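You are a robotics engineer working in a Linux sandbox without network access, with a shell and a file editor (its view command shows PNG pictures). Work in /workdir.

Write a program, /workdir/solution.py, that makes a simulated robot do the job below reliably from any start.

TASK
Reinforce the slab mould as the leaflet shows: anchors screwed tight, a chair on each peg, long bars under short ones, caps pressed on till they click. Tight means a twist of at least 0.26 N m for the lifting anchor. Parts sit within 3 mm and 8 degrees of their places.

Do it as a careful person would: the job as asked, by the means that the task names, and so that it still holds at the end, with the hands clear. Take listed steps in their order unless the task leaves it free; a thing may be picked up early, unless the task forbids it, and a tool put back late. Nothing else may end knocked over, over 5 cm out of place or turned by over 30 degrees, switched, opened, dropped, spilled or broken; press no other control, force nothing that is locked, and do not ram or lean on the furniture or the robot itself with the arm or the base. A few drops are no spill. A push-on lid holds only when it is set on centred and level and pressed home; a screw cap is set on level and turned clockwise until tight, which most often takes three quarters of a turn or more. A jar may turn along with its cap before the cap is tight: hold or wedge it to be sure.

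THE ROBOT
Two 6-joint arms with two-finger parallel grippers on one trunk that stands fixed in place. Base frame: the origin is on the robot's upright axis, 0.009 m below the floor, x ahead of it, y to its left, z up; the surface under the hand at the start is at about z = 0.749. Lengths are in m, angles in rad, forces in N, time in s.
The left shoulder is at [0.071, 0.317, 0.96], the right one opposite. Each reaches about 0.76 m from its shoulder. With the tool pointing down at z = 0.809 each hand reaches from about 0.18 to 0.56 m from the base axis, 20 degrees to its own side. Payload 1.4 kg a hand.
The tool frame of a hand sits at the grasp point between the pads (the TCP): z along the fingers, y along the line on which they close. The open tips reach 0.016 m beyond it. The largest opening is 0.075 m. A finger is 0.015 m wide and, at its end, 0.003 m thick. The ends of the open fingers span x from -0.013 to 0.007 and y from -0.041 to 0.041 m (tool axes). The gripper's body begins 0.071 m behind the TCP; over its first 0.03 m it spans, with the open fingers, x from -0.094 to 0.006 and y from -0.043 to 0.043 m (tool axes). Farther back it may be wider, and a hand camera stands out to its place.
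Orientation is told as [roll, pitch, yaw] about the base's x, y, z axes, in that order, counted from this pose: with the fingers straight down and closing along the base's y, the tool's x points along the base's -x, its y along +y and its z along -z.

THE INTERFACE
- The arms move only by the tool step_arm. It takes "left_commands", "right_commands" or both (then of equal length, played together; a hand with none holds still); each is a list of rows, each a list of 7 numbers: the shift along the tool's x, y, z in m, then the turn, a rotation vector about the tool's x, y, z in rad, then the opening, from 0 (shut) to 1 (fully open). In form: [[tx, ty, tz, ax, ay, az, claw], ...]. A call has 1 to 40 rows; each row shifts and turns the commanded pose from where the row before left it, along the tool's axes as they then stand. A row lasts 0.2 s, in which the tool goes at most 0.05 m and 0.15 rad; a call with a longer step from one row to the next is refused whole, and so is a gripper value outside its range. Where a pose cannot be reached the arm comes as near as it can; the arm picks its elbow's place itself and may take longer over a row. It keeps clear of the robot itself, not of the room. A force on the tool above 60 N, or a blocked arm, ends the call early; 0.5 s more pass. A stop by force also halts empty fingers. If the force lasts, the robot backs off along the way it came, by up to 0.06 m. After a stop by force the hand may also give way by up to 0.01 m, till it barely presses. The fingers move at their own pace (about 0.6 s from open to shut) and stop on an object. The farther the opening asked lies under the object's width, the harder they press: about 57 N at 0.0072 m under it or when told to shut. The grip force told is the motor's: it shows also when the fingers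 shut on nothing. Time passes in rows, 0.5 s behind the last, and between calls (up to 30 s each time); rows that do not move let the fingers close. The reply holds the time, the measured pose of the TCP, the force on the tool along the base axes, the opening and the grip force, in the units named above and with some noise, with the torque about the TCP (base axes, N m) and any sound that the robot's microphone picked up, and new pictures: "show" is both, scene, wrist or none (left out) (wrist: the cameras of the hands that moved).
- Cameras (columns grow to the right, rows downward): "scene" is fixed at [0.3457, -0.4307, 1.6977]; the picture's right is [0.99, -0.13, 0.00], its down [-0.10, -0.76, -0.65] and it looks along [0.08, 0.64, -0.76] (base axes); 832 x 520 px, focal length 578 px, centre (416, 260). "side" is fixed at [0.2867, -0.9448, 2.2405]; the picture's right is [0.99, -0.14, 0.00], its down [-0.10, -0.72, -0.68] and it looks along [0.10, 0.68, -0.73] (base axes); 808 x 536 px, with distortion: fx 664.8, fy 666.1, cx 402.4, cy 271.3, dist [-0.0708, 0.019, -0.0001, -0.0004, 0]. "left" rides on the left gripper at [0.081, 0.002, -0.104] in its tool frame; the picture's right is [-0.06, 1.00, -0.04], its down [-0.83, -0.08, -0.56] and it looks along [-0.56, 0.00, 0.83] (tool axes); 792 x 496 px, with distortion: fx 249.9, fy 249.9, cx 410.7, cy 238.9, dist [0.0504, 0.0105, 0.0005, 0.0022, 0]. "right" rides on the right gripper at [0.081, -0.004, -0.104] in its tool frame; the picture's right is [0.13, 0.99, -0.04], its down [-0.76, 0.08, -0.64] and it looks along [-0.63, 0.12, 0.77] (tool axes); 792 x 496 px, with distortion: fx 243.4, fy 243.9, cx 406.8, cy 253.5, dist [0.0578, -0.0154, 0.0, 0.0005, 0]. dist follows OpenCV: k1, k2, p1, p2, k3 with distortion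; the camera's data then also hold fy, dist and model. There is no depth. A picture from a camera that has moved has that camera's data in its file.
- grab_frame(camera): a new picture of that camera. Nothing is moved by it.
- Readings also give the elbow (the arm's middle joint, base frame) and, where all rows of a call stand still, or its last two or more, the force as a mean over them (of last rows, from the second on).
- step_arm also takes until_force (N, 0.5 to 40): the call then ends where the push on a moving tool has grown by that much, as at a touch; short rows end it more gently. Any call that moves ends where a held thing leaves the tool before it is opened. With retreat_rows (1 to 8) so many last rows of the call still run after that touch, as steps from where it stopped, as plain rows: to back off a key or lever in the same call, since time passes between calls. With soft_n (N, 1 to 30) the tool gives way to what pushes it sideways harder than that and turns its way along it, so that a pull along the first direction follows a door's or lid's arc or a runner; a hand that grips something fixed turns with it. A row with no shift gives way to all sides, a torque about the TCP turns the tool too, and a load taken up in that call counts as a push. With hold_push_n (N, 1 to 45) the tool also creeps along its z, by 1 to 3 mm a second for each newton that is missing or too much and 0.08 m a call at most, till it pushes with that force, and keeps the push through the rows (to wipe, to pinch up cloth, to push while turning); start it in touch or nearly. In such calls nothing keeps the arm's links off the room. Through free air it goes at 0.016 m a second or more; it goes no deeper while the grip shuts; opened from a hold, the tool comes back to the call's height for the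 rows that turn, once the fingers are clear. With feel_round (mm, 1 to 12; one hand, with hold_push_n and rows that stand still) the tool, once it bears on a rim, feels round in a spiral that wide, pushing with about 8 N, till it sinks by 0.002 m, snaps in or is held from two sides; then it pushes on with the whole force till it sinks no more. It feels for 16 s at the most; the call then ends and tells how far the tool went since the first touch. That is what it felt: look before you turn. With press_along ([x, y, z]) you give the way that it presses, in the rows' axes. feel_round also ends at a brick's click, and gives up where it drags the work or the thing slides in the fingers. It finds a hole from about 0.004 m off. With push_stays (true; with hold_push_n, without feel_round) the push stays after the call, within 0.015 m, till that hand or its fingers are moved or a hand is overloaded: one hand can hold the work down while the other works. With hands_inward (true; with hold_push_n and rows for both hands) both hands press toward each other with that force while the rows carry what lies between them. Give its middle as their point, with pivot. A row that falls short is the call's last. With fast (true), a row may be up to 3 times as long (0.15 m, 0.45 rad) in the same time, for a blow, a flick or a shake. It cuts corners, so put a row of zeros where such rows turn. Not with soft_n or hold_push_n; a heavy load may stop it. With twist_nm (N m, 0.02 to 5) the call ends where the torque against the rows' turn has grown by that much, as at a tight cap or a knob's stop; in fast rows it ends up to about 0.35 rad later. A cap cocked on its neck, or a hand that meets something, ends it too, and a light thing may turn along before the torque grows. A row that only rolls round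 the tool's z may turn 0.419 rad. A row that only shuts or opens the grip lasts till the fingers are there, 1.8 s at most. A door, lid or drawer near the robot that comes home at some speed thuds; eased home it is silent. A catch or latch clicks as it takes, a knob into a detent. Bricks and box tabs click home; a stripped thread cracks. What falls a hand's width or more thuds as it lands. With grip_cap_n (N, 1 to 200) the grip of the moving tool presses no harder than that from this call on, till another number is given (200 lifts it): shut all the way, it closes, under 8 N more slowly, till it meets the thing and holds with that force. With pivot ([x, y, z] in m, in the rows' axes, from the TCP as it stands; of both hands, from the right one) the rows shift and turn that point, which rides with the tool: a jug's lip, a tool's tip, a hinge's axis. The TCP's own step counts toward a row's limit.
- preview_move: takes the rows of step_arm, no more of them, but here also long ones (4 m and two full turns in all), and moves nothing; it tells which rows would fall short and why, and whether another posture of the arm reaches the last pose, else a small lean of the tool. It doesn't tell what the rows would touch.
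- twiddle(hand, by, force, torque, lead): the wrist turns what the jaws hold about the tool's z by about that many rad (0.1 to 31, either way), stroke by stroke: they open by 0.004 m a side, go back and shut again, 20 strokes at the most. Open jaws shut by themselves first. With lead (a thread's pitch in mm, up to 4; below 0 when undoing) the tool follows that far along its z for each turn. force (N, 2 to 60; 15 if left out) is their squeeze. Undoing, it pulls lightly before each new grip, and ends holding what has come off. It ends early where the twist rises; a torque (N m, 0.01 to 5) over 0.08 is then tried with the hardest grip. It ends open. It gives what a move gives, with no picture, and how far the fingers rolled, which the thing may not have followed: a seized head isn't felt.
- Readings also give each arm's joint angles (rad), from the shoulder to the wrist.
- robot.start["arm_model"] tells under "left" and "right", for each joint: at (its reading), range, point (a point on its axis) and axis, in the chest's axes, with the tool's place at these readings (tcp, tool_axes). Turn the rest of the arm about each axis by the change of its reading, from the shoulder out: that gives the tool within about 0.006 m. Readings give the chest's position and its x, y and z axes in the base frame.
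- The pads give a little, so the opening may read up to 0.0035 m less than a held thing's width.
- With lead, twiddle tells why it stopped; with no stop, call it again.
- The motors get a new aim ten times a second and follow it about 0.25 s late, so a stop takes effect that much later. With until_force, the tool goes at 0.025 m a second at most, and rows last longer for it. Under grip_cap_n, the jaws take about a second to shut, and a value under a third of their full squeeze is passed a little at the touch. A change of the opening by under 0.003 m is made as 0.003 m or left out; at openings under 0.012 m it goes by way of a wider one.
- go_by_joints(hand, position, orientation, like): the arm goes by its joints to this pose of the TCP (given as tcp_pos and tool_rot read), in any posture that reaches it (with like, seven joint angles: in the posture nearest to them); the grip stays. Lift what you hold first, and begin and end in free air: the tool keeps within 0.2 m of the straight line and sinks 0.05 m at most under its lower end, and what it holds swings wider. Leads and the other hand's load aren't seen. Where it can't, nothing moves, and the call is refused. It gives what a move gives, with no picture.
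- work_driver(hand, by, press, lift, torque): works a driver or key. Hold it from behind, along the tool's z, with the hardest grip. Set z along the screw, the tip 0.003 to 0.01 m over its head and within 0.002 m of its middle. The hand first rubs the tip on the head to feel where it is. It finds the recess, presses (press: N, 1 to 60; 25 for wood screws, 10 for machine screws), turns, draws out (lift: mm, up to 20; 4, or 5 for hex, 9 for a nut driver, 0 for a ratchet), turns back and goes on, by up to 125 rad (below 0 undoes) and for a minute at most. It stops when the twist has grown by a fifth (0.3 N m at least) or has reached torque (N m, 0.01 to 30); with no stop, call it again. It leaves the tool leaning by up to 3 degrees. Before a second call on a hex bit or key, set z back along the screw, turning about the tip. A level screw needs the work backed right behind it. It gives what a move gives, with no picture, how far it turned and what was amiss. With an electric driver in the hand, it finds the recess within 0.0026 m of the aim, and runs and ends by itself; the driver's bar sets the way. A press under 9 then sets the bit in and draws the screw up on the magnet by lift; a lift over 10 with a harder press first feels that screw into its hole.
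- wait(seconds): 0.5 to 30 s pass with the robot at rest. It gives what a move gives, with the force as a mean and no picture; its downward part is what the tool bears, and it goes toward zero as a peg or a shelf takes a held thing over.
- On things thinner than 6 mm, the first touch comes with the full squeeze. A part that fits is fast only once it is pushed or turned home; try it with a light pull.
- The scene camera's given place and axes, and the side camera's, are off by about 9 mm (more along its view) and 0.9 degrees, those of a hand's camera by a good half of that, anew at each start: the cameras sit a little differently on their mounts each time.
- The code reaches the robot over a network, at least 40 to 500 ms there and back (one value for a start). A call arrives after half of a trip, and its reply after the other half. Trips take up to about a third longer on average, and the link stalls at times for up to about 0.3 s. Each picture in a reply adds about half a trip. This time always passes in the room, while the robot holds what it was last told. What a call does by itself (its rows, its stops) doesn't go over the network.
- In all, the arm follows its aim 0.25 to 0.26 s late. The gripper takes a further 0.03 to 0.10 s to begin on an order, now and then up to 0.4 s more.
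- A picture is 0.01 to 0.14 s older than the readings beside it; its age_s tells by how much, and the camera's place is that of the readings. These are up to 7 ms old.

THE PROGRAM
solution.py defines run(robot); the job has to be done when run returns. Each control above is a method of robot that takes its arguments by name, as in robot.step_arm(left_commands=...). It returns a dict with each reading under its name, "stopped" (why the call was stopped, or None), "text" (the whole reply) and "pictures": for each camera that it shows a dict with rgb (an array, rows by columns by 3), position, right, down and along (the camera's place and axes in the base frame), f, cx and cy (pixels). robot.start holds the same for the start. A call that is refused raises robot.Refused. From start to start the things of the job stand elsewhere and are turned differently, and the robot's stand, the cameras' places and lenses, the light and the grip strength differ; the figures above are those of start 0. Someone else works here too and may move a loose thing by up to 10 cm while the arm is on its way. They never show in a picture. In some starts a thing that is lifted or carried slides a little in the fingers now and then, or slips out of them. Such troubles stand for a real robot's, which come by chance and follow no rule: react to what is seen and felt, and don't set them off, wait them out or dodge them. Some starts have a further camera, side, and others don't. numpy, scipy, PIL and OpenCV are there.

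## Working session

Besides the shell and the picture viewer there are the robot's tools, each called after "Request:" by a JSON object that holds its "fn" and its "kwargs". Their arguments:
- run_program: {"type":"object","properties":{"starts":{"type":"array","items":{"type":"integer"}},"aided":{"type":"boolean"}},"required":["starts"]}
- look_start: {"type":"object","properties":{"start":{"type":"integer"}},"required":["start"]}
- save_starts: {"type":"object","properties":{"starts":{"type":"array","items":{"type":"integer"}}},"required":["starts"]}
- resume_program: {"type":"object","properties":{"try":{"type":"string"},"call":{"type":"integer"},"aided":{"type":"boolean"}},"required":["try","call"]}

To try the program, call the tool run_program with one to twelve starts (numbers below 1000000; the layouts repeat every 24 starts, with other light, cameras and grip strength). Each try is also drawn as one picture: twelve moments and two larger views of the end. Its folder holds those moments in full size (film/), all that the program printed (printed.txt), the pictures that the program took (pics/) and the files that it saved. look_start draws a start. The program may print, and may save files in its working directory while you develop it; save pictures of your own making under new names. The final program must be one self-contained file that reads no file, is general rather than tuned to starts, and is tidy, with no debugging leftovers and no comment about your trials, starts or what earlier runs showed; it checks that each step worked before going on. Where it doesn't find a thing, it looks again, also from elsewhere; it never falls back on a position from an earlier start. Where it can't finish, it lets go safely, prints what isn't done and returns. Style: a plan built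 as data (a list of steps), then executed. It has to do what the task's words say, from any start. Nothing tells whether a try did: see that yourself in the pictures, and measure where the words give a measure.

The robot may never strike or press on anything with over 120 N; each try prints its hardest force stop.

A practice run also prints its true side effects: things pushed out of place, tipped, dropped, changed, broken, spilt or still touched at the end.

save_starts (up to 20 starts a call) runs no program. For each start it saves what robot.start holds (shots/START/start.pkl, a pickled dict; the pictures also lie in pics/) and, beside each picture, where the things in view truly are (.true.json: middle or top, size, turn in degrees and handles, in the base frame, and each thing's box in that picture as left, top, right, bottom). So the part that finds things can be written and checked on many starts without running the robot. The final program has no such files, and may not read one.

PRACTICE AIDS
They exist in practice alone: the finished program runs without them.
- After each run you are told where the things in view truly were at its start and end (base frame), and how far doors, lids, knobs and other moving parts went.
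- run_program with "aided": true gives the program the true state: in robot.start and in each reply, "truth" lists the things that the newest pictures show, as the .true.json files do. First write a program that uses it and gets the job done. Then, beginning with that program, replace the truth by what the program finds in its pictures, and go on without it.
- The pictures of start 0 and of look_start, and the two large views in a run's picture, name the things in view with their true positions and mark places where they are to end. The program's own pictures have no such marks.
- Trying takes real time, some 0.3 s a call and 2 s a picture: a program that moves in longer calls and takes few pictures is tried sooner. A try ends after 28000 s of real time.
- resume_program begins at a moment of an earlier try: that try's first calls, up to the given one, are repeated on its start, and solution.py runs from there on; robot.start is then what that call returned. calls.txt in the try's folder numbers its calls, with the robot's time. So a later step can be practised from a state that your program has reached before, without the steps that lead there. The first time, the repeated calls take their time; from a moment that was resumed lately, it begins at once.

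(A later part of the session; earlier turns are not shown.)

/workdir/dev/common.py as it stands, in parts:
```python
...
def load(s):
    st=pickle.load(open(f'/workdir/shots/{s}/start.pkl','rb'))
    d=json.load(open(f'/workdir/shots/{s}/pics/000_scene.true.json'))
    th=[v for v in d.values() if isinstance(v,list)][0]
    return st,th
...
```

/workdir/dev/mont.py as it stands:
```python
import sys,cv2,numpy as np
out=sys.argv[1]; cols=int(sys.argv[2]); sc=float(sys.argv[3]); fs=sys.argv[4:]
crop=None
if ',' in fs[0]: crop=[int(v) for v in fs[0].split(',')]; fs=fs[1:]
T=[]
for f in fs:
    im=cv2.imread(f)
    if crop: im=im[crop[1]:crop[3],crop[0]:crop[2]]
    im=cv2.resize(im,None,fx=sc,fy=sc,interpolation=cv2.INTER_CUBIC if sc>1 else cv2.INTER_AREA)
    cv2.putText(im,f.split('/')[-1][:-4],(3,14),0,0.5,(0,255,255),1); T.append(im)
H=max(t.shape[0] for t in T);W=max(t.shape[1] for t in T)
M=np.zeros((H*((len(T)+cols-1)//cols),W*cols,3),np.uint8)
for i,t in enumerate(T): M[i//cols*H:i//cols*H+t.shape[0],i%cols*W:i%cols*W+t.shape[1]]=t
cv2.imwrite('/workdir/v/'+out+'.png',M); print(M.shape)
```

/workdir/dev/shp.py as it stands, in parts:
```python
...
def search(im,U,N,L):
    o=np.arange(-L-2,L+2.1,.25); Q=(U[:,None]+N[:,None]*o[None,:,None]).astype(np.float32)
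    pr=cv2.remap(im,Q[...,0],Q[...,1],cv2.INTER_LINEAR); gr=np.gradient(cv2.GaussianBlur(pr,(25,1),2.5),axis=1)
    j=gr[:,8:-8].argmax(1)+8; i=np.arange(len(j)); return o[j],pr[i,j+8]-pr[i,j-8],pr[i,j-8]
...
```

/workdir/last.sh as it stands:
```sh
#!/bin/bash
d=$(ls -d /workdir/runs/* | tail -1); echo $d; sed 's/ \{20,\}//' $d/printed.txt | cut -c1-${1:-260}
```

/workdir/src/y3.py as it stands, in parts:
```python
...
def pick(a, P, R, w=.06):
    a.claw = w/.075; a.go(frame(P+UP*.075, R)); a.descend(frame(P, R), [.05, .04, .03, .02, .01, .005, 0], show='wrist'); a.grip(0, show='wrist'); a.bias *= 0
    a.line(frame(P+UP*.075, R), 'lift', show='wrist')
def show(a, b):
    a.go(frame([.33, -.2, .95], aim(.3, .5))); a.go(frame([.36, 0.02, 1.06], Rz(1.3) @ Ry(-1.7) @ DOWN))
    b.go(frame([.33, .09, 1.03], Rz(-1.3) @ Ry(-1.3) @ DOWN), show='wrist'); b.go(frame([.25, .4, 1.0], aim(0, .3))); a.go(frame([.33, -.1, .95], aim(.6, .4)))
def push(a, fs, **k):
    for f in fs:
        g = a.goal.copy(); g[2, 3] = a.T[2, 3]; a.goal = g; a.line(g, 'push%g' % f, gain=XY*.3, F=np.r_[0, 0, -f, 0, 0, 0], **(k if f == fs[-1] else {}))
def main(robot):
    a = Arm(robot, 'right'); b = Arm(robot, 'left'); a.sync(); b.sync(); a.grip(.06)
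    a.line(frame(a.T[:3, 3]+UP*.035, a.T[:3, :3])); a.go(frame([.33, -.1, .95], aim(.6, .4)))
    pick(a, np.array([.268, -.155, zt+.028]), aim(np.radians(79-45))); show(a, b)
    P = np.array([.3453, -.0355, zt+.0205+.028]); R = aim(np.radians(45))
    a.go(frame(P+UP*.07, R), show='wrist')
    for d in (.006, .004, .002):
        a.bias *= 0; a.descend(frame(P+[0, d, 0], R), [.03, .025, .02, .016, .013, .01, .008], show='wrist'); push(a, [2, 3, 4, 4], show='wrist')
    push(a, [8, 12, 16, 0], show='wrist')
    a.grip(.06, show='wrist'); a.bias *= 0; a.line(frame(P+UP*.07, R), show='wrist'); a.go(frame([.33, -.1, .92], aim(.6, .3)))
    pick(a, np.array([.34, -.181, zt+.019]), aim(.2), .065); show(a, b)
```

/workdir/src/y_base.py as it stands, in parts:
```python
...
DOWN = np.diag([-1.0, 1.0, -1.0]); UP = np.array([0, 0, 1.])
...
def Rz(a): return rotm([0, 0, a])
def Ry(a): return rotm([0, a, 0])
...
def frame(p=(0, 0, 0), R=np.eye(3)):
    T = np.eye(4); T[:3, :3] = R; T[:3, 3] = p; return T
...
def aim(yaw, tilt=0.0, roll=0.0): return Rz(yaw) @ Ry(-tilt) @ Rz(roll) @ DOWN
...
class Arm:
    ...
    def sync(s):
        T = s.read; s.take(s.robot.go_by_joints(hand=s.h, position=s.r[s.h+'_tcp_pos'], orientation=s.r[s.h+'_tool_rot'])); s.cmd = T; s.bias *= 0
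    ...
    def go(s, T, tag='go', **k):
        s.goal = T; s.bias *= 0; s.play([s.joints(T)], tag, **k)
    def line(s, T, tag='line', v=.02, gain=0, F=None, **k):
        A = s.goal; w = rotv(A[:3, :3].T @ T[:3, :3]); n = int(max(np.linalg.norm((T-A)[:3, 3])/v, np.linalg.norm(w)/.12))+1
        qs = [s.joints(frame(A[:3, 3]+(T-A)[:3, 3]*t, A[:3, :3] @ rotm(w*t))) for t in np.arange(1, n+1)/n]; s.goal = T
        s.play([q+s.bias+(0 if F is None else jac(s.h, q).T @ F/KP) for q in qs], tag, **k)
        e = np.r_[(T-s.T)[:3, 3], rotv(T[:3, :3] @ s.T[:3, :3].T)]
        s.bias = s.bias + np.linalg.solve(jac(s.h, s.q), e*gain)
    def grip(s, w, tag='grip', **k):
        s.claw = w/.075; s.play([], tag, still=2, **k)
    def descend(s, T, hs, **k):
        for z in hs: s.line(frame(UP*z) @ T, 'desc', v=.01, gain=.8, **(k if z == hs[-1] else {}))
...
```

View /workdir/v/a.png

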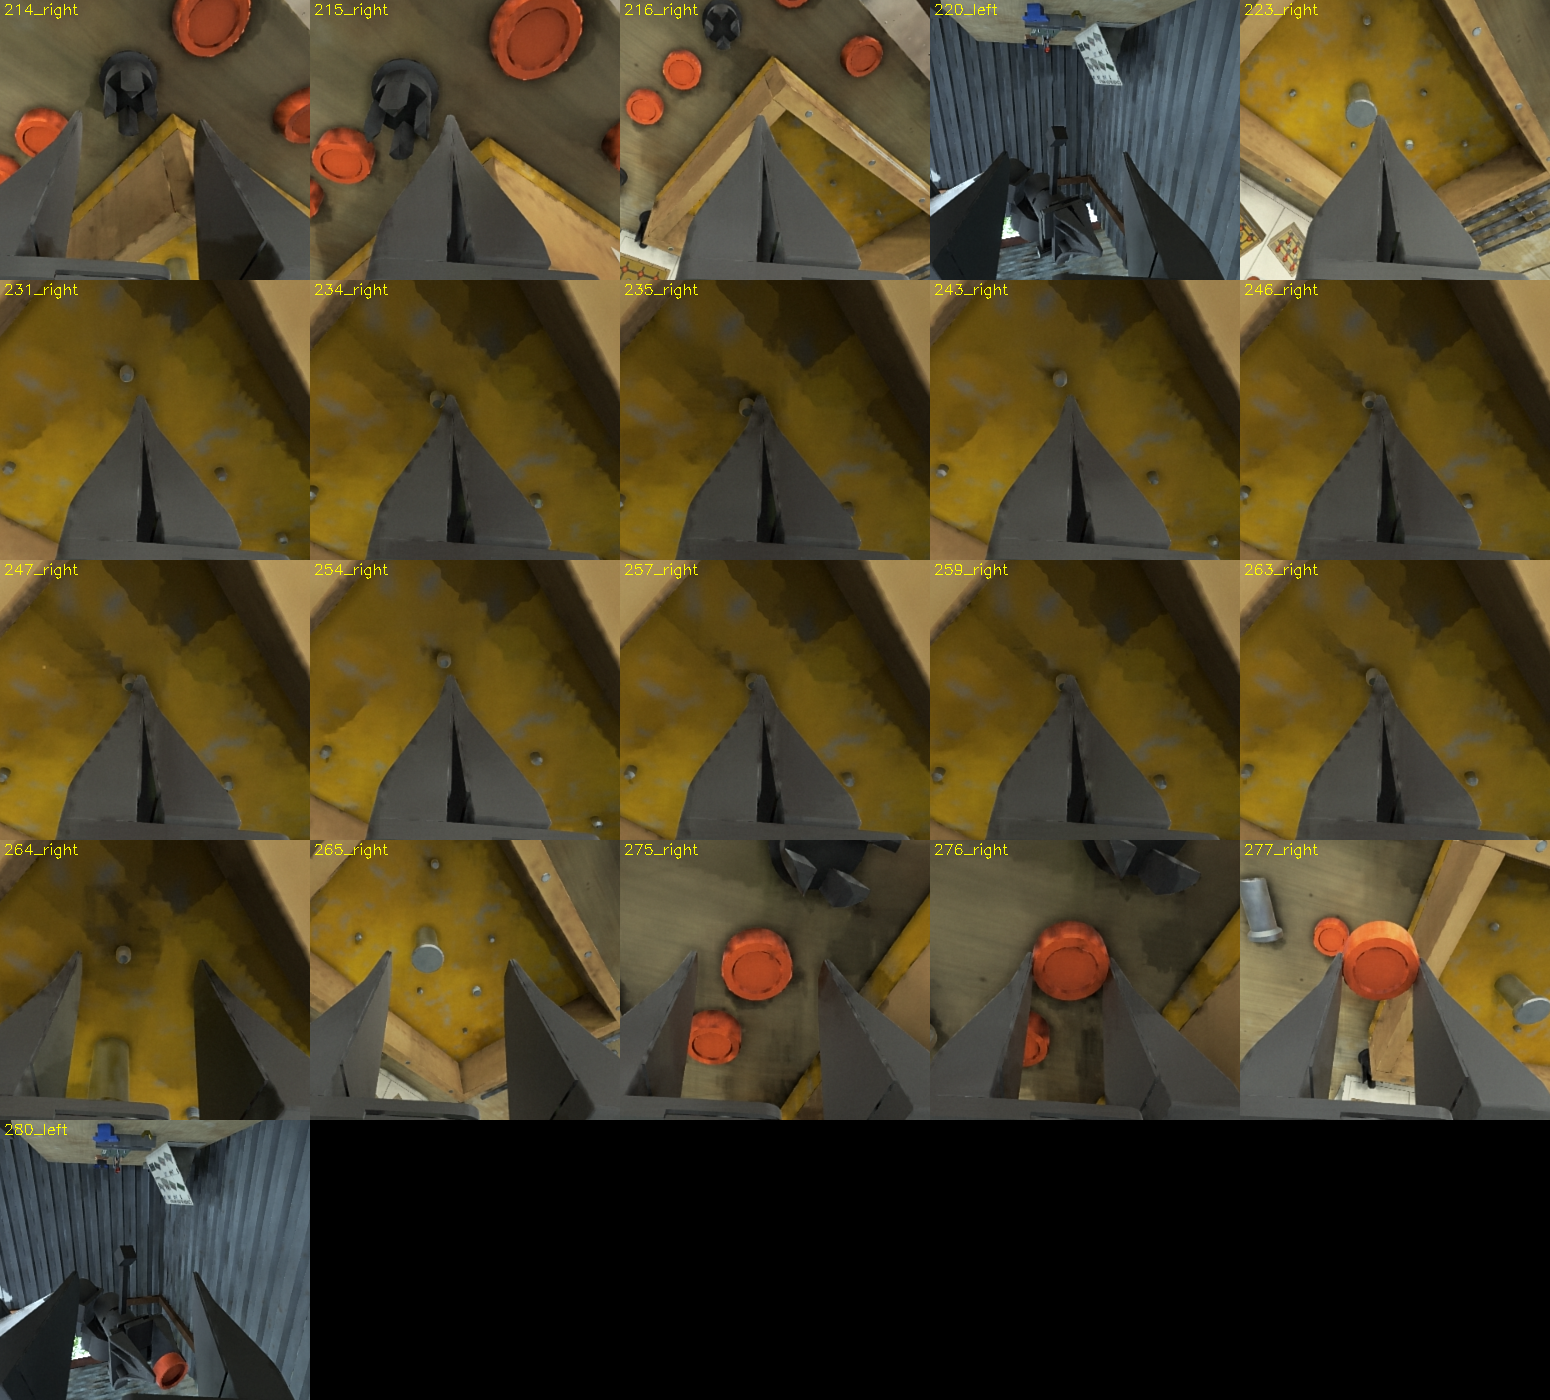

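```bash
cd /workdir; ./last.sh 900 | sed -n '4,14p'; python dev/mont.py a 2 5 350,290,490,400 runs/014_start10/pics/280_left.png
```

```text
6 go z 948.2 [-0.1, 1.6, -1.8] [-0.3, 0.2, 0.8] F [2.6, 2.2, 0.4] [-0.05, 0.03, 0.06] g 0.0601 0.1 
7 go z 843.2 [1.3, 1.7, 2.2] [0.2, -0.6, 0.3] F [1.4, 1.0, 0.4] [-0.06, 0.05, -0.01] g 0.0601 0.0 
8 desc z 819.3 [0.7, 1.1, 3.3] [0.2, -0.5, 0.3] F [0.1, 1.6, 1.4] [-0.07, 0.01, -0.02] g 0.0601 0.1 
9 desc z 813.1 [1.1, 0.9, 7.1] [0.4, 0.0, -0.1] F [-1.3, -0.2, 6.5] [0.2, -0.05, 0.0] g 0.0601 0.1 
10 desc z 812.2 [0.8, 2.0, 16.2] [0.5, -0.0, 0.2] F [-0.1, -3.0, 19.4] [0.71, 0.0, -0.11] g 0.0598 0.0 
11 desc z 807.3 [-2.6, 0.2, 21.3] [1.0, 1.2, 0.2] F [-0.4, -5.0, 34.0] [1.26, -0.09, 0.0] g 0.0596 0.0 
12 desc z 805.8 [-2.4, 0.8, 29.8] [1.0, 1.2, 0.3] F [-2.1, -10.7, 55.1] [2.19, -0.23, -0.02] g 0.0594 0.1 
13 desc z 812.1 [-13.5, -5.5, 41.1] [0.5, 4.5, 0.6] F [0.1, -1.1, 1.0] [-0.01, 0.07, 0.02] g 0.0601 0.0 ['stops so far: 1, the hardest at 66 N', 'stopped in row 2 (right hand): the force on the tool passed its limit at 66 N (the readings are from after the stop); the commanded pose is now the measured one']
14 desc z 806.1 [-2.7, 1.4, 40.1] [2.8, -0.7, -0.2] F [0.6, -6.9, 27.3] [1.2, -0.15, 0.07] g 0.0596 0.1 ['stops so far: 1, the hardest at 66 N']
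15 grip z 780.7 [-4.6, 0.9, 14.7] [1.5, -1.6, 0.1] F [0.3, -0.5, 1.9] [0.13, -0.06, 0.01] g 0.0 41.6 ['stops so far: 1, the hardest at 66 N']
16 lift z 925.1 [11.0, 4.9, 84.1] [3.0, 3.8, 0.9] F [0.4, 0.1, -3.0] [-0.01, -0.05, -0.03] g 0.0 41.2 ['stops so far: 1, the hardest at 66 N']
(550, 1400, 3)
```

View /workdir/v/a.png

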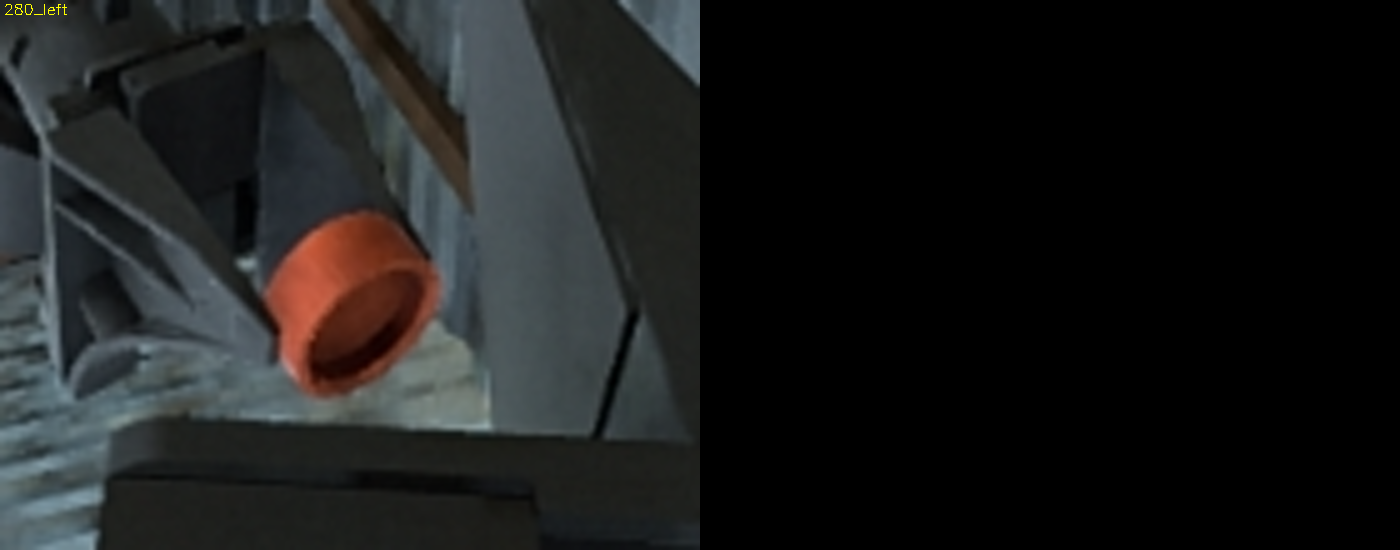

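```bash
cd /workdir; python - <<'E'
s=open('src/y3.py').read()
s=s.replace("pick(a, np.array([.268, -.155, zt+.028]), aim(np.radians(79-45)))","pick(a, np.array([.51, -.402, zt+.028]), aim(np.radians(24), .3))").replace("R = aim(np.radians(45))","R = aim(np.radians(45), .3)")
s=s.replace("frame([.36, 0.02, 1.06], Rz(1.3) @ Ry(-1.7) @ DOWN)","frame([.35, 0.0, 1.02], Rz(1.4) @ Ry(-1.5) @ DOWN)").replace("; show(a, b)\n","; show(a, b) \n",1).replace("; show(a, b)\n","\n")
s+='''    P = np.array([.3453, -.0355, zt+.0205+.046+.019]); R = aim(.75)
    a.go(frame(P+UP*.05, R), show='wrist')
    for d in (.005, .003, .0015):
        a.bias *= 0; a.descend(frame(P+[0, d, 0], R), [.025, .02, .016, .012, .008, .005, .002], show='wrist'); push(a, [2, 3, 4, 4], show='wrist')
    push(a, [7, 10, 13, 16, 20, 25, 30, 35, 0], show='wrist')
    a.grip(.06, show='wrist'); a.bias *= 0; a.line(frame(P+UP*.05, R), show='wrist')
'''
open('src/y3.py','w').write(s)
E
cat src/y_base.py src/y3.py > solution.py
```

```text
(no output)
```

Request:
{"fn": "resume_program", "kwargs": {"try": "runs/013_start10", "call": 161}}

```text
start 10: the program ran to its end; ended at 488 s after 116 calls; force stops 0; side effects: none; picture: runs/015_start10/film.png
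truly, at the start (base frame, m): bar chair middle [0.587, -0.092, 0.761], turned -123.0 degrees; bar chair middle [0.691, -0.235, 0.761], turned -152.0 degrees; bar chair middle [0.534, -0.18, 0.761], turned 110.0 degrees; bar chair middle [0.51, -0.402, 0.761], turned -21.0 degrees; bar chair middle [0.268, -0.155, 0.761], turned 79.0 degrees; bar chair middle [0.64, -0.372, 0.761], turned -77.0 degrees; short ribbed bar middle [0.402, 0.482, 0.758], turned -90.0 degrees; short ribbed bar middle [0.402, 0.443, 0.758], turned -90.0 degrees; short ribbed bar middle [0.402, 0.404, 0.758], turned -90.0 degrees; long ribbed bar middle [0.402, 0.364, 0.758], turned -90.0 degrees; long ribbed bar middle [0.402, 0.325, 0.758], turned -90.0 degrees; chair cap middle [0.211, -0.036, 0.746], turned -106.0 degrees; chair cap middle [0.565, -0.012, 0.746], turned -86.0 degrees; chair cap middle [0.21, -0.143, 0.746], turned 177.0 degrees; chair cap middle [0.404, -0.193, 0.746], turned -13.0 degrees; chair cap middle [0.34, -0.181, 0.746], turned -121.0 degrees
truly, at the end (base frame, m): bar chair middle [0.587, -0.092, 0.761], turned -123.0 degrees; bar chair middle [0.691, -0.235, 0.761], turned -152.0 degrees; bar chair middle [0.534, -0.18, 0.761], turned 110.0 degrees; bar chair middle [0.344, -0.035, 0.781], turned -2.0 degrees; bar chair middle [0.268, -0.155, 0.761], turned 79.0 degrees; bar chair middle [0.64, -0.372, 0.761], turned -77.0 degrees; short ribbed bar middle [0.402, 0.482, 0.758], turned -90.0 degrees; short ribbed bar middle [0.402, 0.443, 0.758], turned -90.0 degrees; short ribbed bar middle [0.402, 0.404, 0.758], turned -90.0 degrees; long ribbed bar middle [0.402, 0.364, 0.758], turned -90.0 degrees; long ribbed bar middle [0.402, 0.325, 0.758],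 turned -90.0 degrees; chair cap middle [0.211, -0.036, 0.746], turned -106.0 degrees; chair cap middle [0.565, -0.012, 0.746], turned -86.0 degrees; chair cap middle [0.21, -0.143, 0.746], turned 177.0 degrees; chair cap middle [0.404, -0.193, 0.746], turned -13.0 degrees; chair cap middle [0.345, -0.035, 0.807], turned -84.0 degrees
```

```bash
cd /workdir; ./last.sh | grep -B1 -E "push|grip|lift" | cut -c1-190; python dev/mont.py a 6 1 280,130,530,390 runs/015_start10/pics/*.png
```

```text
/workdir/runs/015_start10
4 grip z 805.5 [-0.0, 0.6, 0.6] [-0.2, -0.2, 0.5] F [-0.4, -0.1, 0.0] [0.02, 0.02, 0.02] g 0.0601 0.0 
--
14 desc z 767.4 [-0.5, -0.2, 1.4] [0.2, -0.0, -0.0] F [-1.2, 0.5, 1.1] [0.04, 0.05, -0.02] g 0.0601 0.0 
15 grip z 766.5 [-0.9, -0.2, 0.5] [0.2, 0.1, -0.0] F [-1.5, 0.3, 2.4] [-0.01, 0.06, -0.03] g 0.0305 54.1 
16 lift z 830.2 [-4.4, 2.1, -10.8] [0.4, 1.4, 0.0] F [0.9, -0.3, -2.1] [-0.02, -0.04, 0.05] g 0.0304 54.0 
--
29 desc z 794.3 [-1.2, -0.4, -0.2] [-0.3, 0.3, 0.1] F [-0.4, -0.7, 0.5] [-0.05, -0.01, 0.0] g 0.0304 53.9 
30 push2 z 792.0 [-1.2, -1.2, -2.3] [-0.3, 0.2, 0.0] F [2.1, 1.1, 2.3] [-0.05, 0.06, 0.0] g 0.0304 53.5 
31 push3 z 791.7 [-1.3, -1.1, -0.3] [-0.3, 0.2, 0.0] F [0.0, -0.3, 6.4] [-0.08, 0.02, -0.01] g 0.0304 52.8 
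32 push4 z 791.5 [-1.5, -0.9, -0.2] [-0.3, 0.2, 0.0] F [-2.2, -1.8, 6.0] [-0.07, 0.02, 0.02] g 0.0304 53.9 
33 push4 z 791.6 [-1.4, -0.9, 0.1] [-0.3, 0.2, 0.0] F [-0.8, -0.6, 7.2] [-0.09, -0.02, 0.01] g 0.0304 53.5 
--
40 desc z 794.0 [-0.8, -0.7, -0.5] [-0.2, 0.2, 0.1] F [-0.7, -1.3, 1.2] [-0.03, 0.03, -0.03] g 0.0302 52.9 
41 push2 z 792.0 [-1.1, -1.3, -2.0] [-0.3, 0.4, -0.0] F [-0.3, 0.3, 2.1] [0.0, 0.0, 0.01] g 0.0302 53.4 
42 push3 z 791.7 [-1.2, -1.0, -0.3] [-0.3, 0.4, -0.0] F [-1.1, -1.0, 6.2] [-0.1, 0.04, 0.05] g 0.0302 53.5 
43 push4 z 791.4 [-1.2, -0.3, -0.3] [-0.3, 0.3, 0.0] F [-2.1, -1.3, 7.9] [-0.07, -0.01, 0.05] g 0.0302 53.0 
44 push4 z 791.5 [-0.9, -0.5, 0.1] [-0.2, 0.2, -0.1] F [-0.3, 0.0, 6.3] [-0.04, -0.03, -0.01] g 0.0302 53.6 
--
51 desc z 794.4 [-0.6, -0.8, -0.1] [-0.2, 0.2, 0.1] F [-0.4, -0.2, 1.0] [0.0, 0.05, -0.01] g 0.0302 53.6 
52 push2 z 790.7 [-1.7, -2.5, -3.8] [-0.5, 0.3, 0.0] F [-0.5, -0.7, 0.9] [-0.02, 0.03, -0.05] g 0.0302 53.2 
53 push3 z 787.3 [-0.5, -2.9, -3.4] [-0.6, -0.1, -0.1] F [0.6, 0.8, 1.2] [-0.02, 0.07, -0.03] g 0.0302 53.2 
54 push4 z 783.8 [-0.3, -3.6, -3.5] [-0.6, 0.1, -0.2] F [-0.2, 0.2, 3.0] [-0.03, 0.01, -0.05] g 0.0302 53.0 
55 push4 z 783.7 [-0.2, -2.8, -0.1] [-0.5, 0.0, -0.2] F [-0.3, -0.9, 5.9] [0.04, 0.05, 0.01] g 0.0302 53.5 
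56 push8 z 783.2 [-0.1, -3.3, -0.5] [-0.5, 0.3, -0.1] F [-0.3, -1.3, 10.4] [0.12, 0.0, -0.03] g 0.0302 53.0 
57 push12 z 782.7 [-0.7, -3.3, -0.5] [-0.5, 0.3, -0.1] F [-2.1, -1.7, 13.0] [0.15, -0.07, -0.04] g 0.0302 53.3 
58 push16 z 782.2 [-1.1, -3.0, -0.5] [-0.5, 0.3, -0.1] F [1.5, 0.2, 18.8] [0.01, 0.22, 0.05] g 0.0302 53.2 
59 push0 z 784.1 [-0.6, -1.5, 1.9] [-0.3, 0.1, -0.1] F [-0.9, -1.2, 6.0] [-0.05, -0.11, 0.01] g 0.0302 52.9 
60 grip z 784.5 [2.7, 1.8, 2.3] [0.6, -0.7, -0.0] F [-0.3, -0.6, 0.8] [-0.08, 0.01, 0.04] g 0.0603 0.2 
--
70 desc z 766.1 [2.5, 0.1, 9.1] [0.8, -0.1, -0.1] F [-4.7, -5.2, 13.8] [1.16, -1.07, -0.19] g 0.065 0.1 
71 grip z 757.0 [2.7, -0.1, 0.0] [0.9, -0.3, -0.1] F [-0.6, -0.4, 7.3] [0.07, 0.1, 0.02] g 0.0379 53.6 
72 lift z 825.4 [-4.7, -2.0, -6.6] [0.1, 1.2, -0.1] F [0.0, -1.2, -2.5] [0.06, -0.04, 0.02] g 0.0379 53.8 
--
80 desc z 825.4 [-0.3, -0.3, -0.1] [-0.2, 0.1, 0.2] F [2.6, 0.2, 1.3] [-0.06, 0.03, 0.0] g 0.0379 53.6 
81 push2 z 823.4 [0.2, -0.3, -2.0] [-0.1, 0.0, 0.2] F [0.5, -1.1, 2.4] [0.01, 0.01, -0.03] g 0.0379 53.6 
82 push3 z 819.1 [0.4, -1.3, -4.3] [-0.6, 0.0, 0.1] F [-1.1, -1.7, 3.4] [0.06, 0.03, 0.03] g 0.0379 53.7 
83 push4 z 818.9 [0.7, -1.4, -0.2] [-0.6, -0.2, 0.1] F [2.4, 1.6, 6.1] [0.02, 0.06, 0.0] g 0.0379 53.8 
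84 push4 z 818.7 [0.5, -1.4, -0.2] [-0.6, -0.2, 0.1] F [0.9, -0.4, 5.7] [0.05, 0.05, 0.01] g 0.0379 53.4 
--
91 desc z 827.0 [-0.4, -0.9, 1.5] [0.3, -0.1, 0.1] F [-4.7, -3.8, 0.8] [-0.02, -0.05, 0.01] g 0.0378 53.9 
92 push2 z 824.4 [-2.1, -1.7, -2.6] [-0.0, 0.3, 0.1] F [-2.3, -1.8, 2.2] [0.0, -0.03, 0.02] g 0.0378 53.7 
93 push3 z 824.1 [-1.7, -1.8, -0.3] [-0.0, 0.3, 0.1] F [-1.5, -1.2, 2.5] [0.0, -0.05, -0.06] g 0.0378 53.6 
94 push4 z 824.0 [-1.9, -1.3, -0.1] [-0.4, 0.6, 0.2] F [-2.8, -2.1, 4.9] [0.05, -0.04, 0.0] g 0.0378 53.6 
95 push4 z 824.1 [-2.1, -1.0, 0.1] [-0.4, 0.4, -0.1] F [-3.0, -2.0, 3.4] [0.08, -0.06, 0.0] g 0.0378 53.7 
--
102 desc z 828.5 [0.8, 1.0, 3.0] [0.4, -0.4, 0.1] F [0.6, 0.4, 1.2] [-0.01, 0.01, 0.02] g 0.0378 54.2 
103 push2 z 824.1 [-0.8, -0.4, -4.4] [-0.1, 0.0, 0.1] F [0.9, 1.9, 2.0] [0.01, 0.0, 0.02] g 0.0378 53.5 
104 push3 z 823.7 [-0.6, -0.4, -0.4] [-0.0, 0.1, 0.1] F [0.7, 2.5, 3.3] [0.01, -0.01, -0.04] g 0.0378 53.2 
105 push4 z 823.5 [-0.6, -0.2, -0.2] [-0.1, 0.0, 0.1] F [-1.8, -1.9, 3.9] [0.0, -0.06, 0.0] g 0.0378 54.0 
106 push4 z 823.5 [-0.6, -0.2, 0.0] [-0.1, 0.0, 0.1] F [-1.8, -1.3, 4.6] [0.0, 0.01, -0.03] g 0.0378 53.3 
107 push7 z 823.1 [-0.4, -0.1, -0.4] [-0.1, 0.0, 0.1] F [-0.5, 1.9, 8.6] [0.01, -0.14, 0.0] g 0.0378 54.1 
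108 push10 z 822.7 [-0.3, -0.3, -0.4] [-0.1, 0.0, 0.1] F [1.4, 2.0, 11.5] [0.08, -0.13, -0.04] g 0.0378 53.3 
109 push13 z 822.2 [-0.5, -0.2, -0.5] [-0.2, 0.1, 0.1] F [-1.5, -0.3, 13.5] [0.13, -0.13, -0.02] g 0.0378 53.4 
110 push16 z 821.9 [-0.5, -0.1, -0.3] [-0.2, 0.0, 0.1] F [-2.6, -0.7, 17.9] [-0.14, -0.16, 0.02] g 0.0378 53.2 
111 push20 z 821.4 [-0.6, 0.0, -0.5] [-0.4, 0.2, 0.2] F [-3.7, -1.4, 21.5] [0.15, -0.29, -0.02] g 0.0378 54.1 
112 push25 z 820.6 [-0.5, -0.2, -0.9] [-0.4, 0.2, 0.2] F [-1.0, 1.0, 27.3] [-0.23, -0.29, 0.02] g 0.0378 53.4 
113 push30 z 817.9 [-2.5, -1.9, -2.7] [-0.9, 0.3, 0.2] F [-0.1, 3.2, 31.0] [-0.29, -0.33, 0.03] g 0.0378 53.5 
114 push35 z 814.8 [-3.0, -2.2, -3.1] [-1.1, 0.5, -0.2] F [-2.5, 2.1, 35.0] [-0.41, -0.39, 0.04] g 0.0378 54.1 
115 push0 z 823.5 [-0.6, -0.1, 8.7] [-0.2, -0.4, -0.1] F [-0.6, 2.5, 6.7] [-0.18, -0.08, -0.02] g 0.0378 53.1 
116 grip z 819.9 [3.5, 3.3, 5.1] [0.6, -1.2, -0.1] F [-0.2, 0.5, 1.4] [-0.05, 0.05, -0.04] g 0.0598 0.0 
(1560, 1500, 3)
```

View /workdir/v/a.png

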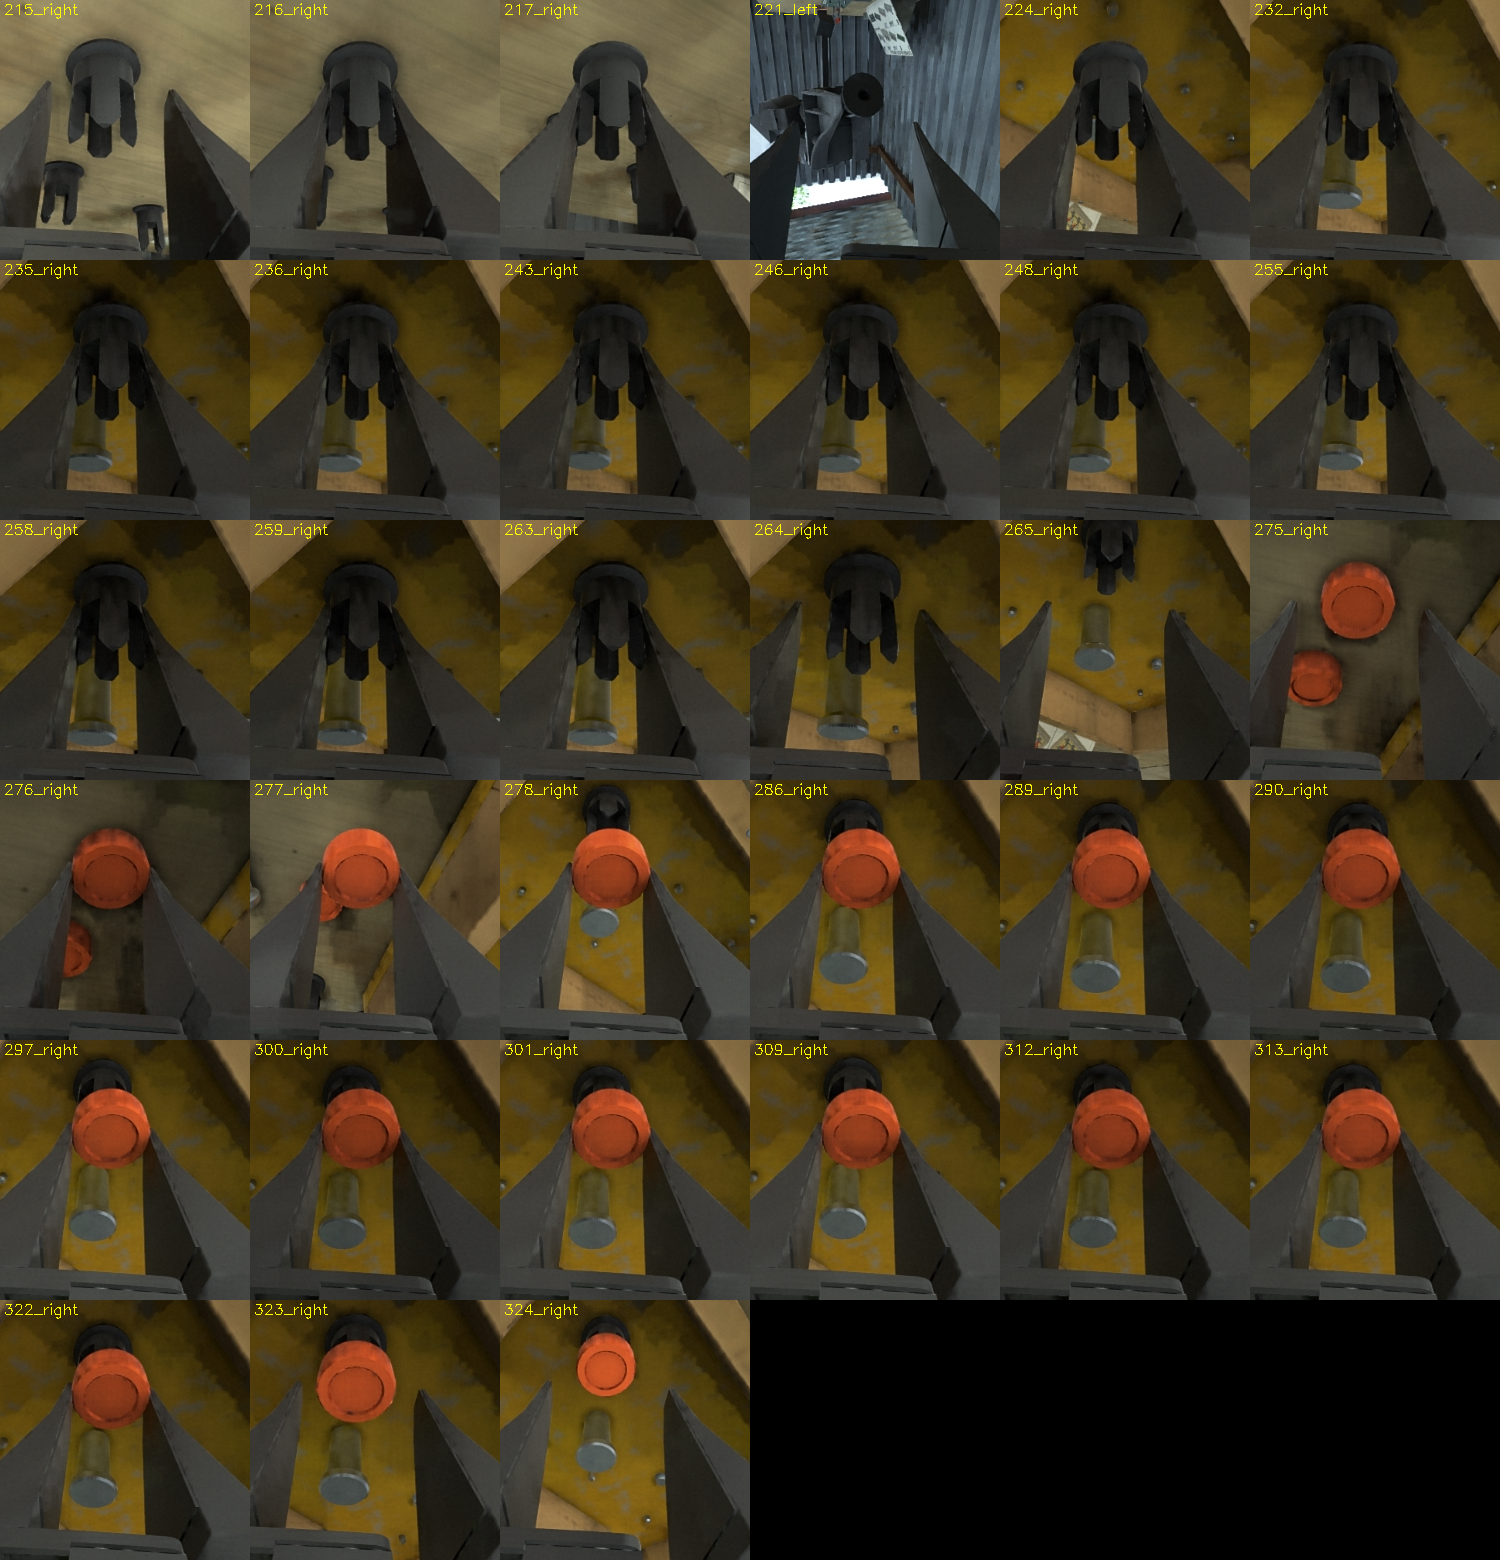

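```bash
cd /workdir; sed '/^def main/,$d' src/y3.py > src/y_h.py; cat > src/y4.py <<'E'
def main(robot):
    a = Arm(robot, 'right'); a.sync(); a.grip(0)
    P = np.array([.3447, -.0353, .815+.016]); R = aim(.75, .3)
    a.descend(frame(P, R), [.025, .02, .016, .012, .008, .005, .002], show='wrist')
    push(a, [2, 4, 7, 10, 13, 16, 20, 25, 30, 35, 40, 45, 20, 4], show='wrist')
    a.bias *= 0; a.line(frame(P+UP*.04, R), show='wrist'); print(a.r['text']); print(a.r.keys())
E
cat src/y_base.py src/y_h.py src/y4.py > solution.py; tail -1 runs/015_start10/calls.txt
```

```text
277 487.5 s step_arm
```

Request:
{"fn": "resume_program", "kwargs": {"try": "runs/015_start10", "call": 277}}

```text
start 10: the program ran to its end; ended at 516 s after 24 calls; force stops 0; side effects: none; picture: runs/016_start10/film.png
truly, at the start (base frame, m): bar chair middle [0.587, -0.092, 0.761], turned -123.0 degrees; bar chair middle [0.691, -0.235, 0.761], turned -152.0 degrees; bar chair middle [0.534, -0.18, 0.761], turned 110.0 degrees; bar chair middle [0.51, -0.402, 0.761], turned -21.0 degrees; bar chair middle [0.268, -0.155, 0.761], turned 79.0 degrees; bar chair middle [0.64, -0.372, 0.761], turned -77.0 degrees; short ribbed bar middle [0.402, 0.482, 0.758], turned -90.0 degrees; short ribbed bar middle [0.402, 0.443, 0.758], turned -90.0 degrees; short ribbed bar middle [0.402, 0.404, 0.758], turned -90.0 degrees; long ribbed bar middle [0.402, 0.364, 0.758], turned -90.0 degrees; long ribbed bar middle [0.402, 0.325, 0.758], turned -90.0 degrees; chair cap middle [0.211, -0.036, 0.746], turned -106.0 degrees; chair cap middle [0.565, -0.012, 0.746], turned -86.0 degrees; chair cap middle [0.21, -0.143, 0.746], turned 177.0 degrees; chair cap middle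 [0.404, -0.193, 0.746], turned -13.0 degrees; chair cap middle [0.34, -0.181, 0.746], turned -121.0 degrees
truly, at the end (base frame, m): bar chair middle [0.587, -0.092, 0.761], turned -123.0 degrees; bar chair middle [0.691, -0.235, 0.761], turned -152.0 degrees; bar chair middle [0.534, -0.18, 0.761], turned 110.0 degrees; bar chair middle [0.344, -0.035, 0.781], turned 0.0 degrees; bar chair middle [0.268, -0.155, 0.761], turned 79.0 degrees; bar chair middle [0.64, -0.372, 0.761], turned -77.0 degrees; short ribbed bar middle [0.402, 0.482, 0.758], turned -90.0 degrees; short ribbed bar middle [0.402, 0.443, 0.758], turned -90.0 degrees; short ribbed bar middle [0.402, 0.404, 0.758], turned -90.0 degrees; long ribbed bar middle [0.402, 0.364, 0.758], turned -90.0 degrees; long ribbed bar middle [0.402, 0.325, 0.758], turned -90.0 degrees; chair cap middle [0.211, -0.036, 0.746], turned -106.0 degrees; chair cap middle [0.565, -0.012, 0.746], turned -86.0 degrees; chair cap middle [0.21, -0.143, 0.746], turned 177.0 degrees; chair cap middle [0.404, -0.193, 0.746], turned -13.0 degrees; chair cap middle [0.344, -0.035, 0.806], turned -88.0 degrees
```

```bash
cd /workdir; ./last.sh 600| grep -B1 -E "push|keys" | cut -c1-590
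```

```text
9 desc z 831.6 [-0.9, -0.4, -1.4] [-0.1, -0.1, 0.1] F [-1.7, -2.5, 0.8] [0.09, -0.01, 0.0] g 0.0 37.7 
10 push2 z 828.8 [-1.0, -2.0, -2.8] [-0.3, 0.3, -0.1] F [0.4, -0.7, 3.2] [-0.02, 0.01, 0.03] g 0.0 37.8 
11 push4 z 828.4 [-1.2, -1.9, -0.4] [-0.4, 0.3, -0.1] F [1.0, 1.2, 5.0] [-0.01, 0.04, -0.02] g 0.0 37.3 
12 push7 z 827.9 [-1.2, -2.2, -0.5] [-0.4, 0.4, -0.1] F [-0.2, 0.1, 7.5] [-0.07, 0.05, -0.03] g 0.0 37.1 
13 push10 z 827.4 [-1.6, -2.1, -0.5] [-0.5, 0.3, -0.1] F [1.0, 0.1, 11.9] [-0.03, 0.04, 0.04] g 0.0 37.5 
14 push13 z 826.8 [-1.7, -2.1, -0.6] [-0.6, 0.4, -0.1] F [0.0, -0.3, 15.2] [-0.01, -0.01, -0.02] g 0.0 37.9 
15 push16 z 826.4 [-1.8, -2.3, -0.4] [-0.6, 0.3, 0.0] F [0.6, 0.2, 17.9] [-0.04, 0.04, -0.03] g 0.0 37.1 
16 push20 z 825.5 [-1.8, -3.0, -0.9] [-0.8, 0.4, -0.0] F [0.0, -0.3, 22.4] [-0.03, 0.01, -0.02] g 0.0 37.6 
17 push25 z 822.7 [-3.8, -4.8, -2.8] [-1.1, 0.8, -0.0] F [-1.5, -0.8, 25.8] [-0.03, 0.0, -0.01] g 0.0 37.6 
18 push30 z 819.6 [-4.7, -5.7, -3.1] [-1.4, 1.0, 0.1] F [0.5, -0.4, 32.9] [-0.03, 0.01, -0.01] g 0.0 37.8 
19 push35 z 818.5 [-5.6, -5.6, -1.1] [-1.6, 1.1, 0.1] F [-1.9, -1.5, 38.1] [0.0, -0.08, 0.02] g 0.0 37.5 
20 push40 z 818.0 [-5.5, -6.0, -0.5] [-1.6, 1.1, 0.1] F [-1.0, -1.1, 46.3] [-0.01, -0.03, -0.01] g 0.0 37.1 
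21 push45 z 817.1 [-5.5, -6.6, -0.9] [-1.7, 1.2, 0.0] F [-2.5, -1.6, 47.8] [0.05, -0.11, -0.04] g 0.0 37.2 
22 push20 z 822.2 [-3.1, -3.5, 5.1] [-0.7, 0.6, -0.0] F [-2.1, -2.4, 27.6] [-0.1, -0.04, -0.02] g 0.0 37.9 
23 push4 z 827.6 [-1.0, -0.6, 5.4] [-0.1, -0.1, -0.1] F [-3.2, -1.2, 12.2] [-0.12, 0.06, 0.01] g 0.0 37.5 
--
chest axes: [[1.0, 0.0, 0.0], [0.0, 1.0, 0.0], [0.0, 0.0, 1.0]]
dict_keys(['stopped', 'text', 't', 'left_tcp_pos', 'left_tool_rot', 'left_wrist_force', 'left_wrist_torque', 'left_finger_gap', 'left_grasp_force', 'left_joint angles', 'left_elbow', 'right_tcp_pos', 'right_tool_rot', 'right_wrist_force', 'right_wrist_torque', 'right_finger_gap', 'right_grasp_force', 'right_joint angles', 'right_elbow', "right joints allow a turn about the tool's z of", 'chest position', 'chest axes', 'pictures'])
```

```bash
cd /workdir; python - <<'E'
import pickle,re
for run in('012','013','014','015','016'):
    L=pickle.load(open(f'runs/{run}_start10/log.pkl','rb')); ks={}
    for i,r in enumerate(L):
        for k in r: ks.setdefault(k,[]).append(i)
        if re.search('click|sound|hear|micro',r['text']): print(run,i,r['text'][-300:])
    print(run,{k:v[:5] for k,v in ks.items() if len(v)<len(L)*.5})
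print(L[-3]['text'])
E
python dev/mont.py a 4 2 300,150,500,350 runs/016_start10/pics/*.png
```

```text
012 {'arm_model': [0], 'left_mean force': [4, 20, 26, 32, 38], 'right_mean force': [4, 20, 26, 32, 38]}
013 {'left_mean force': [0, 2, 6, 13, 17], 'right_mean force': [0, 2, 6, 13, 17], 'arm_model': [0]}
014 {'arm_model': [0, 1], 'left_mean force': [4, 15, 60, 71], 'right_mean force': [4, 15, 60, 71], 'stopped in row 2 (right hand)': [13], "left joints allow a turn about the tool's z of": [19, 20, 75, 76]}
015 {'arm_model': [0, 1], 'left_mean force': [4, 15, 60, 71, 116], 'right_mean force': [4, 15, 60, 71, 116], "left joints allow a turn about the tool's z of": [19, 20]}
016 {'arm_model': [0], 'left_mean force': [2], 'right_mean force': [2]}
t: 513.3
left_tcp_pos: [0.2494, 0.3984, 0.9984]
left_tool_rot: [-0.012, -0.281, 0.037]
left_wrist_force: [-0.9, -1.0, -1.2]
left_wrist_torque: [-0.03, 0.02, 0.03]
left_finger_gap: 0.075
left_grasp_force: 0.1
left_joint angles: [-0.496, -0.298, 0.0, 1.991, 1.203, 1.436, -0.443]
left_elbow: [0.009, 0.273, 1.2121]
right_tcp_pos: [0.339, -0.0359, 0.8258]
right_tool_rot: [0.03, -0.283, 0.69]
right_wrist_force: [-2.1, -2.4, 27.6]
right_wrist_torque: [-0.1, -0.04, -0.02]
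right_finger_gap: 0.0
right_grasp_force: 37.9
right_joint angles: [0.745, 0.475, 0.0, 1.861, 0.524, 1.557, 0.054]
right_elbow: [0.1629, -0.2051, 1.1952]
right joints allow a turn about the tool's z of: [2.094, -2.094]
chest position: [-0.0002, -0.0001, 0.96]
chest axes: [[1.0, 0.0, 0.0004], [0.0, 1.0, 0.0], [-0.0004, 0.0, 1.0]]
(800, 1600, 3)
```

View /workdir/v/a.png

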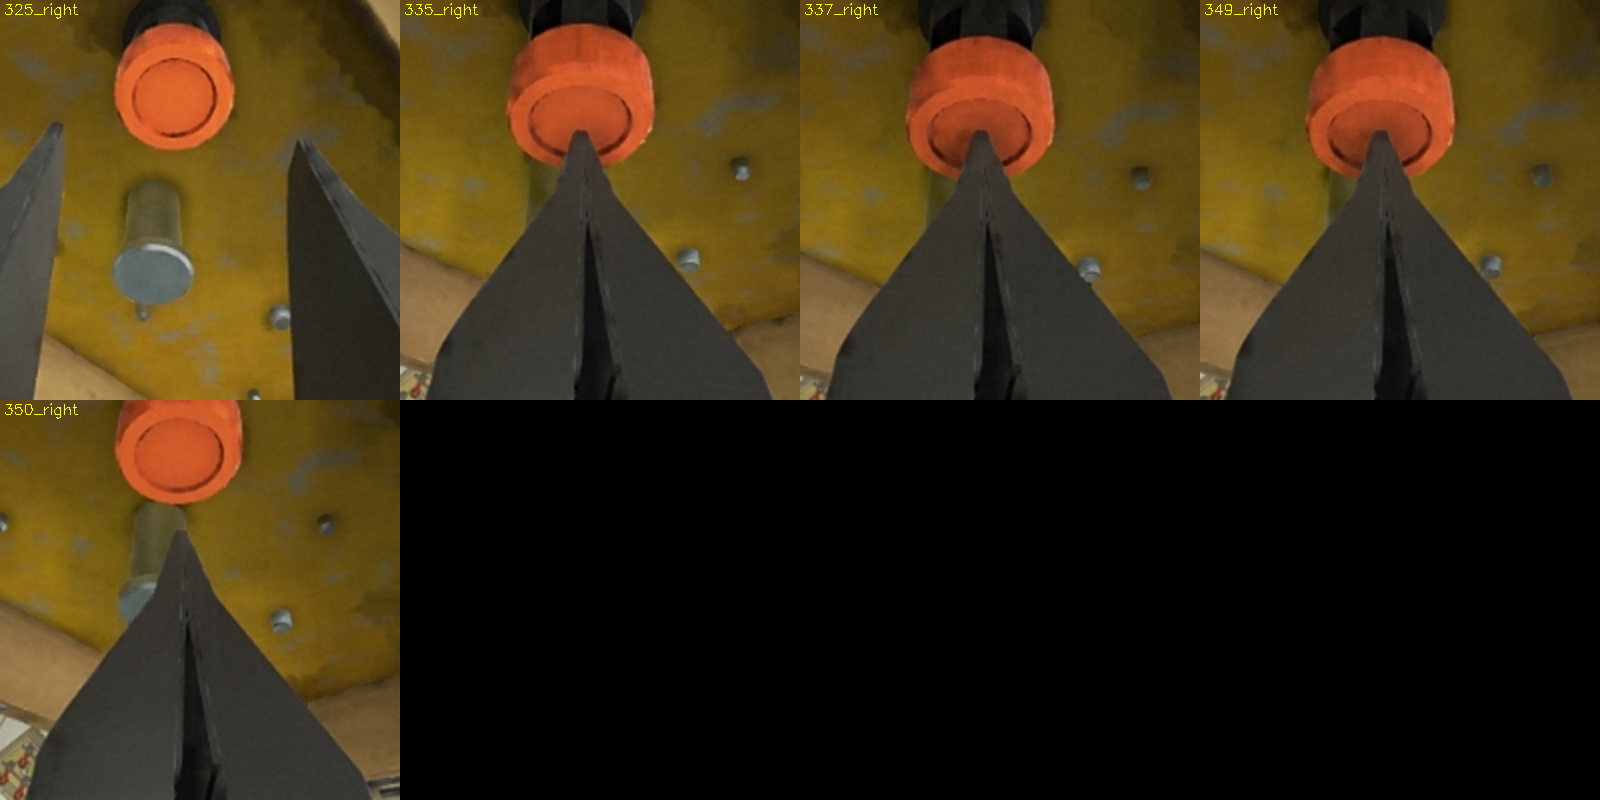

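```bash
cd /workdir; cat > src/y5.py <<'E'
def main(robot):
    a = Arm(robot, 'right'); a.sync(); a.grip(0.06)
    P = np.array([.3447, -.0353, .798+.014]); R = aim(.75, .1)
    a.descend(frame(P, R), [.035, .025, .016, .008, .004, 0], show='wrist'); a.grip(0, show='wrist')
    push(a, [0, -1, -2, -3, -4, -5, -6, -8], show='wrist')
    if a.T[2, 3] < .83: push(a, [-10, -12, -15, -18], show='wrist')
E
cat src/y_base.py src/y_h.py src/y5.py > solution.py; tail -1 runs/016_start10/calls.txt
```

```text
301 516.2 s step_arm
```

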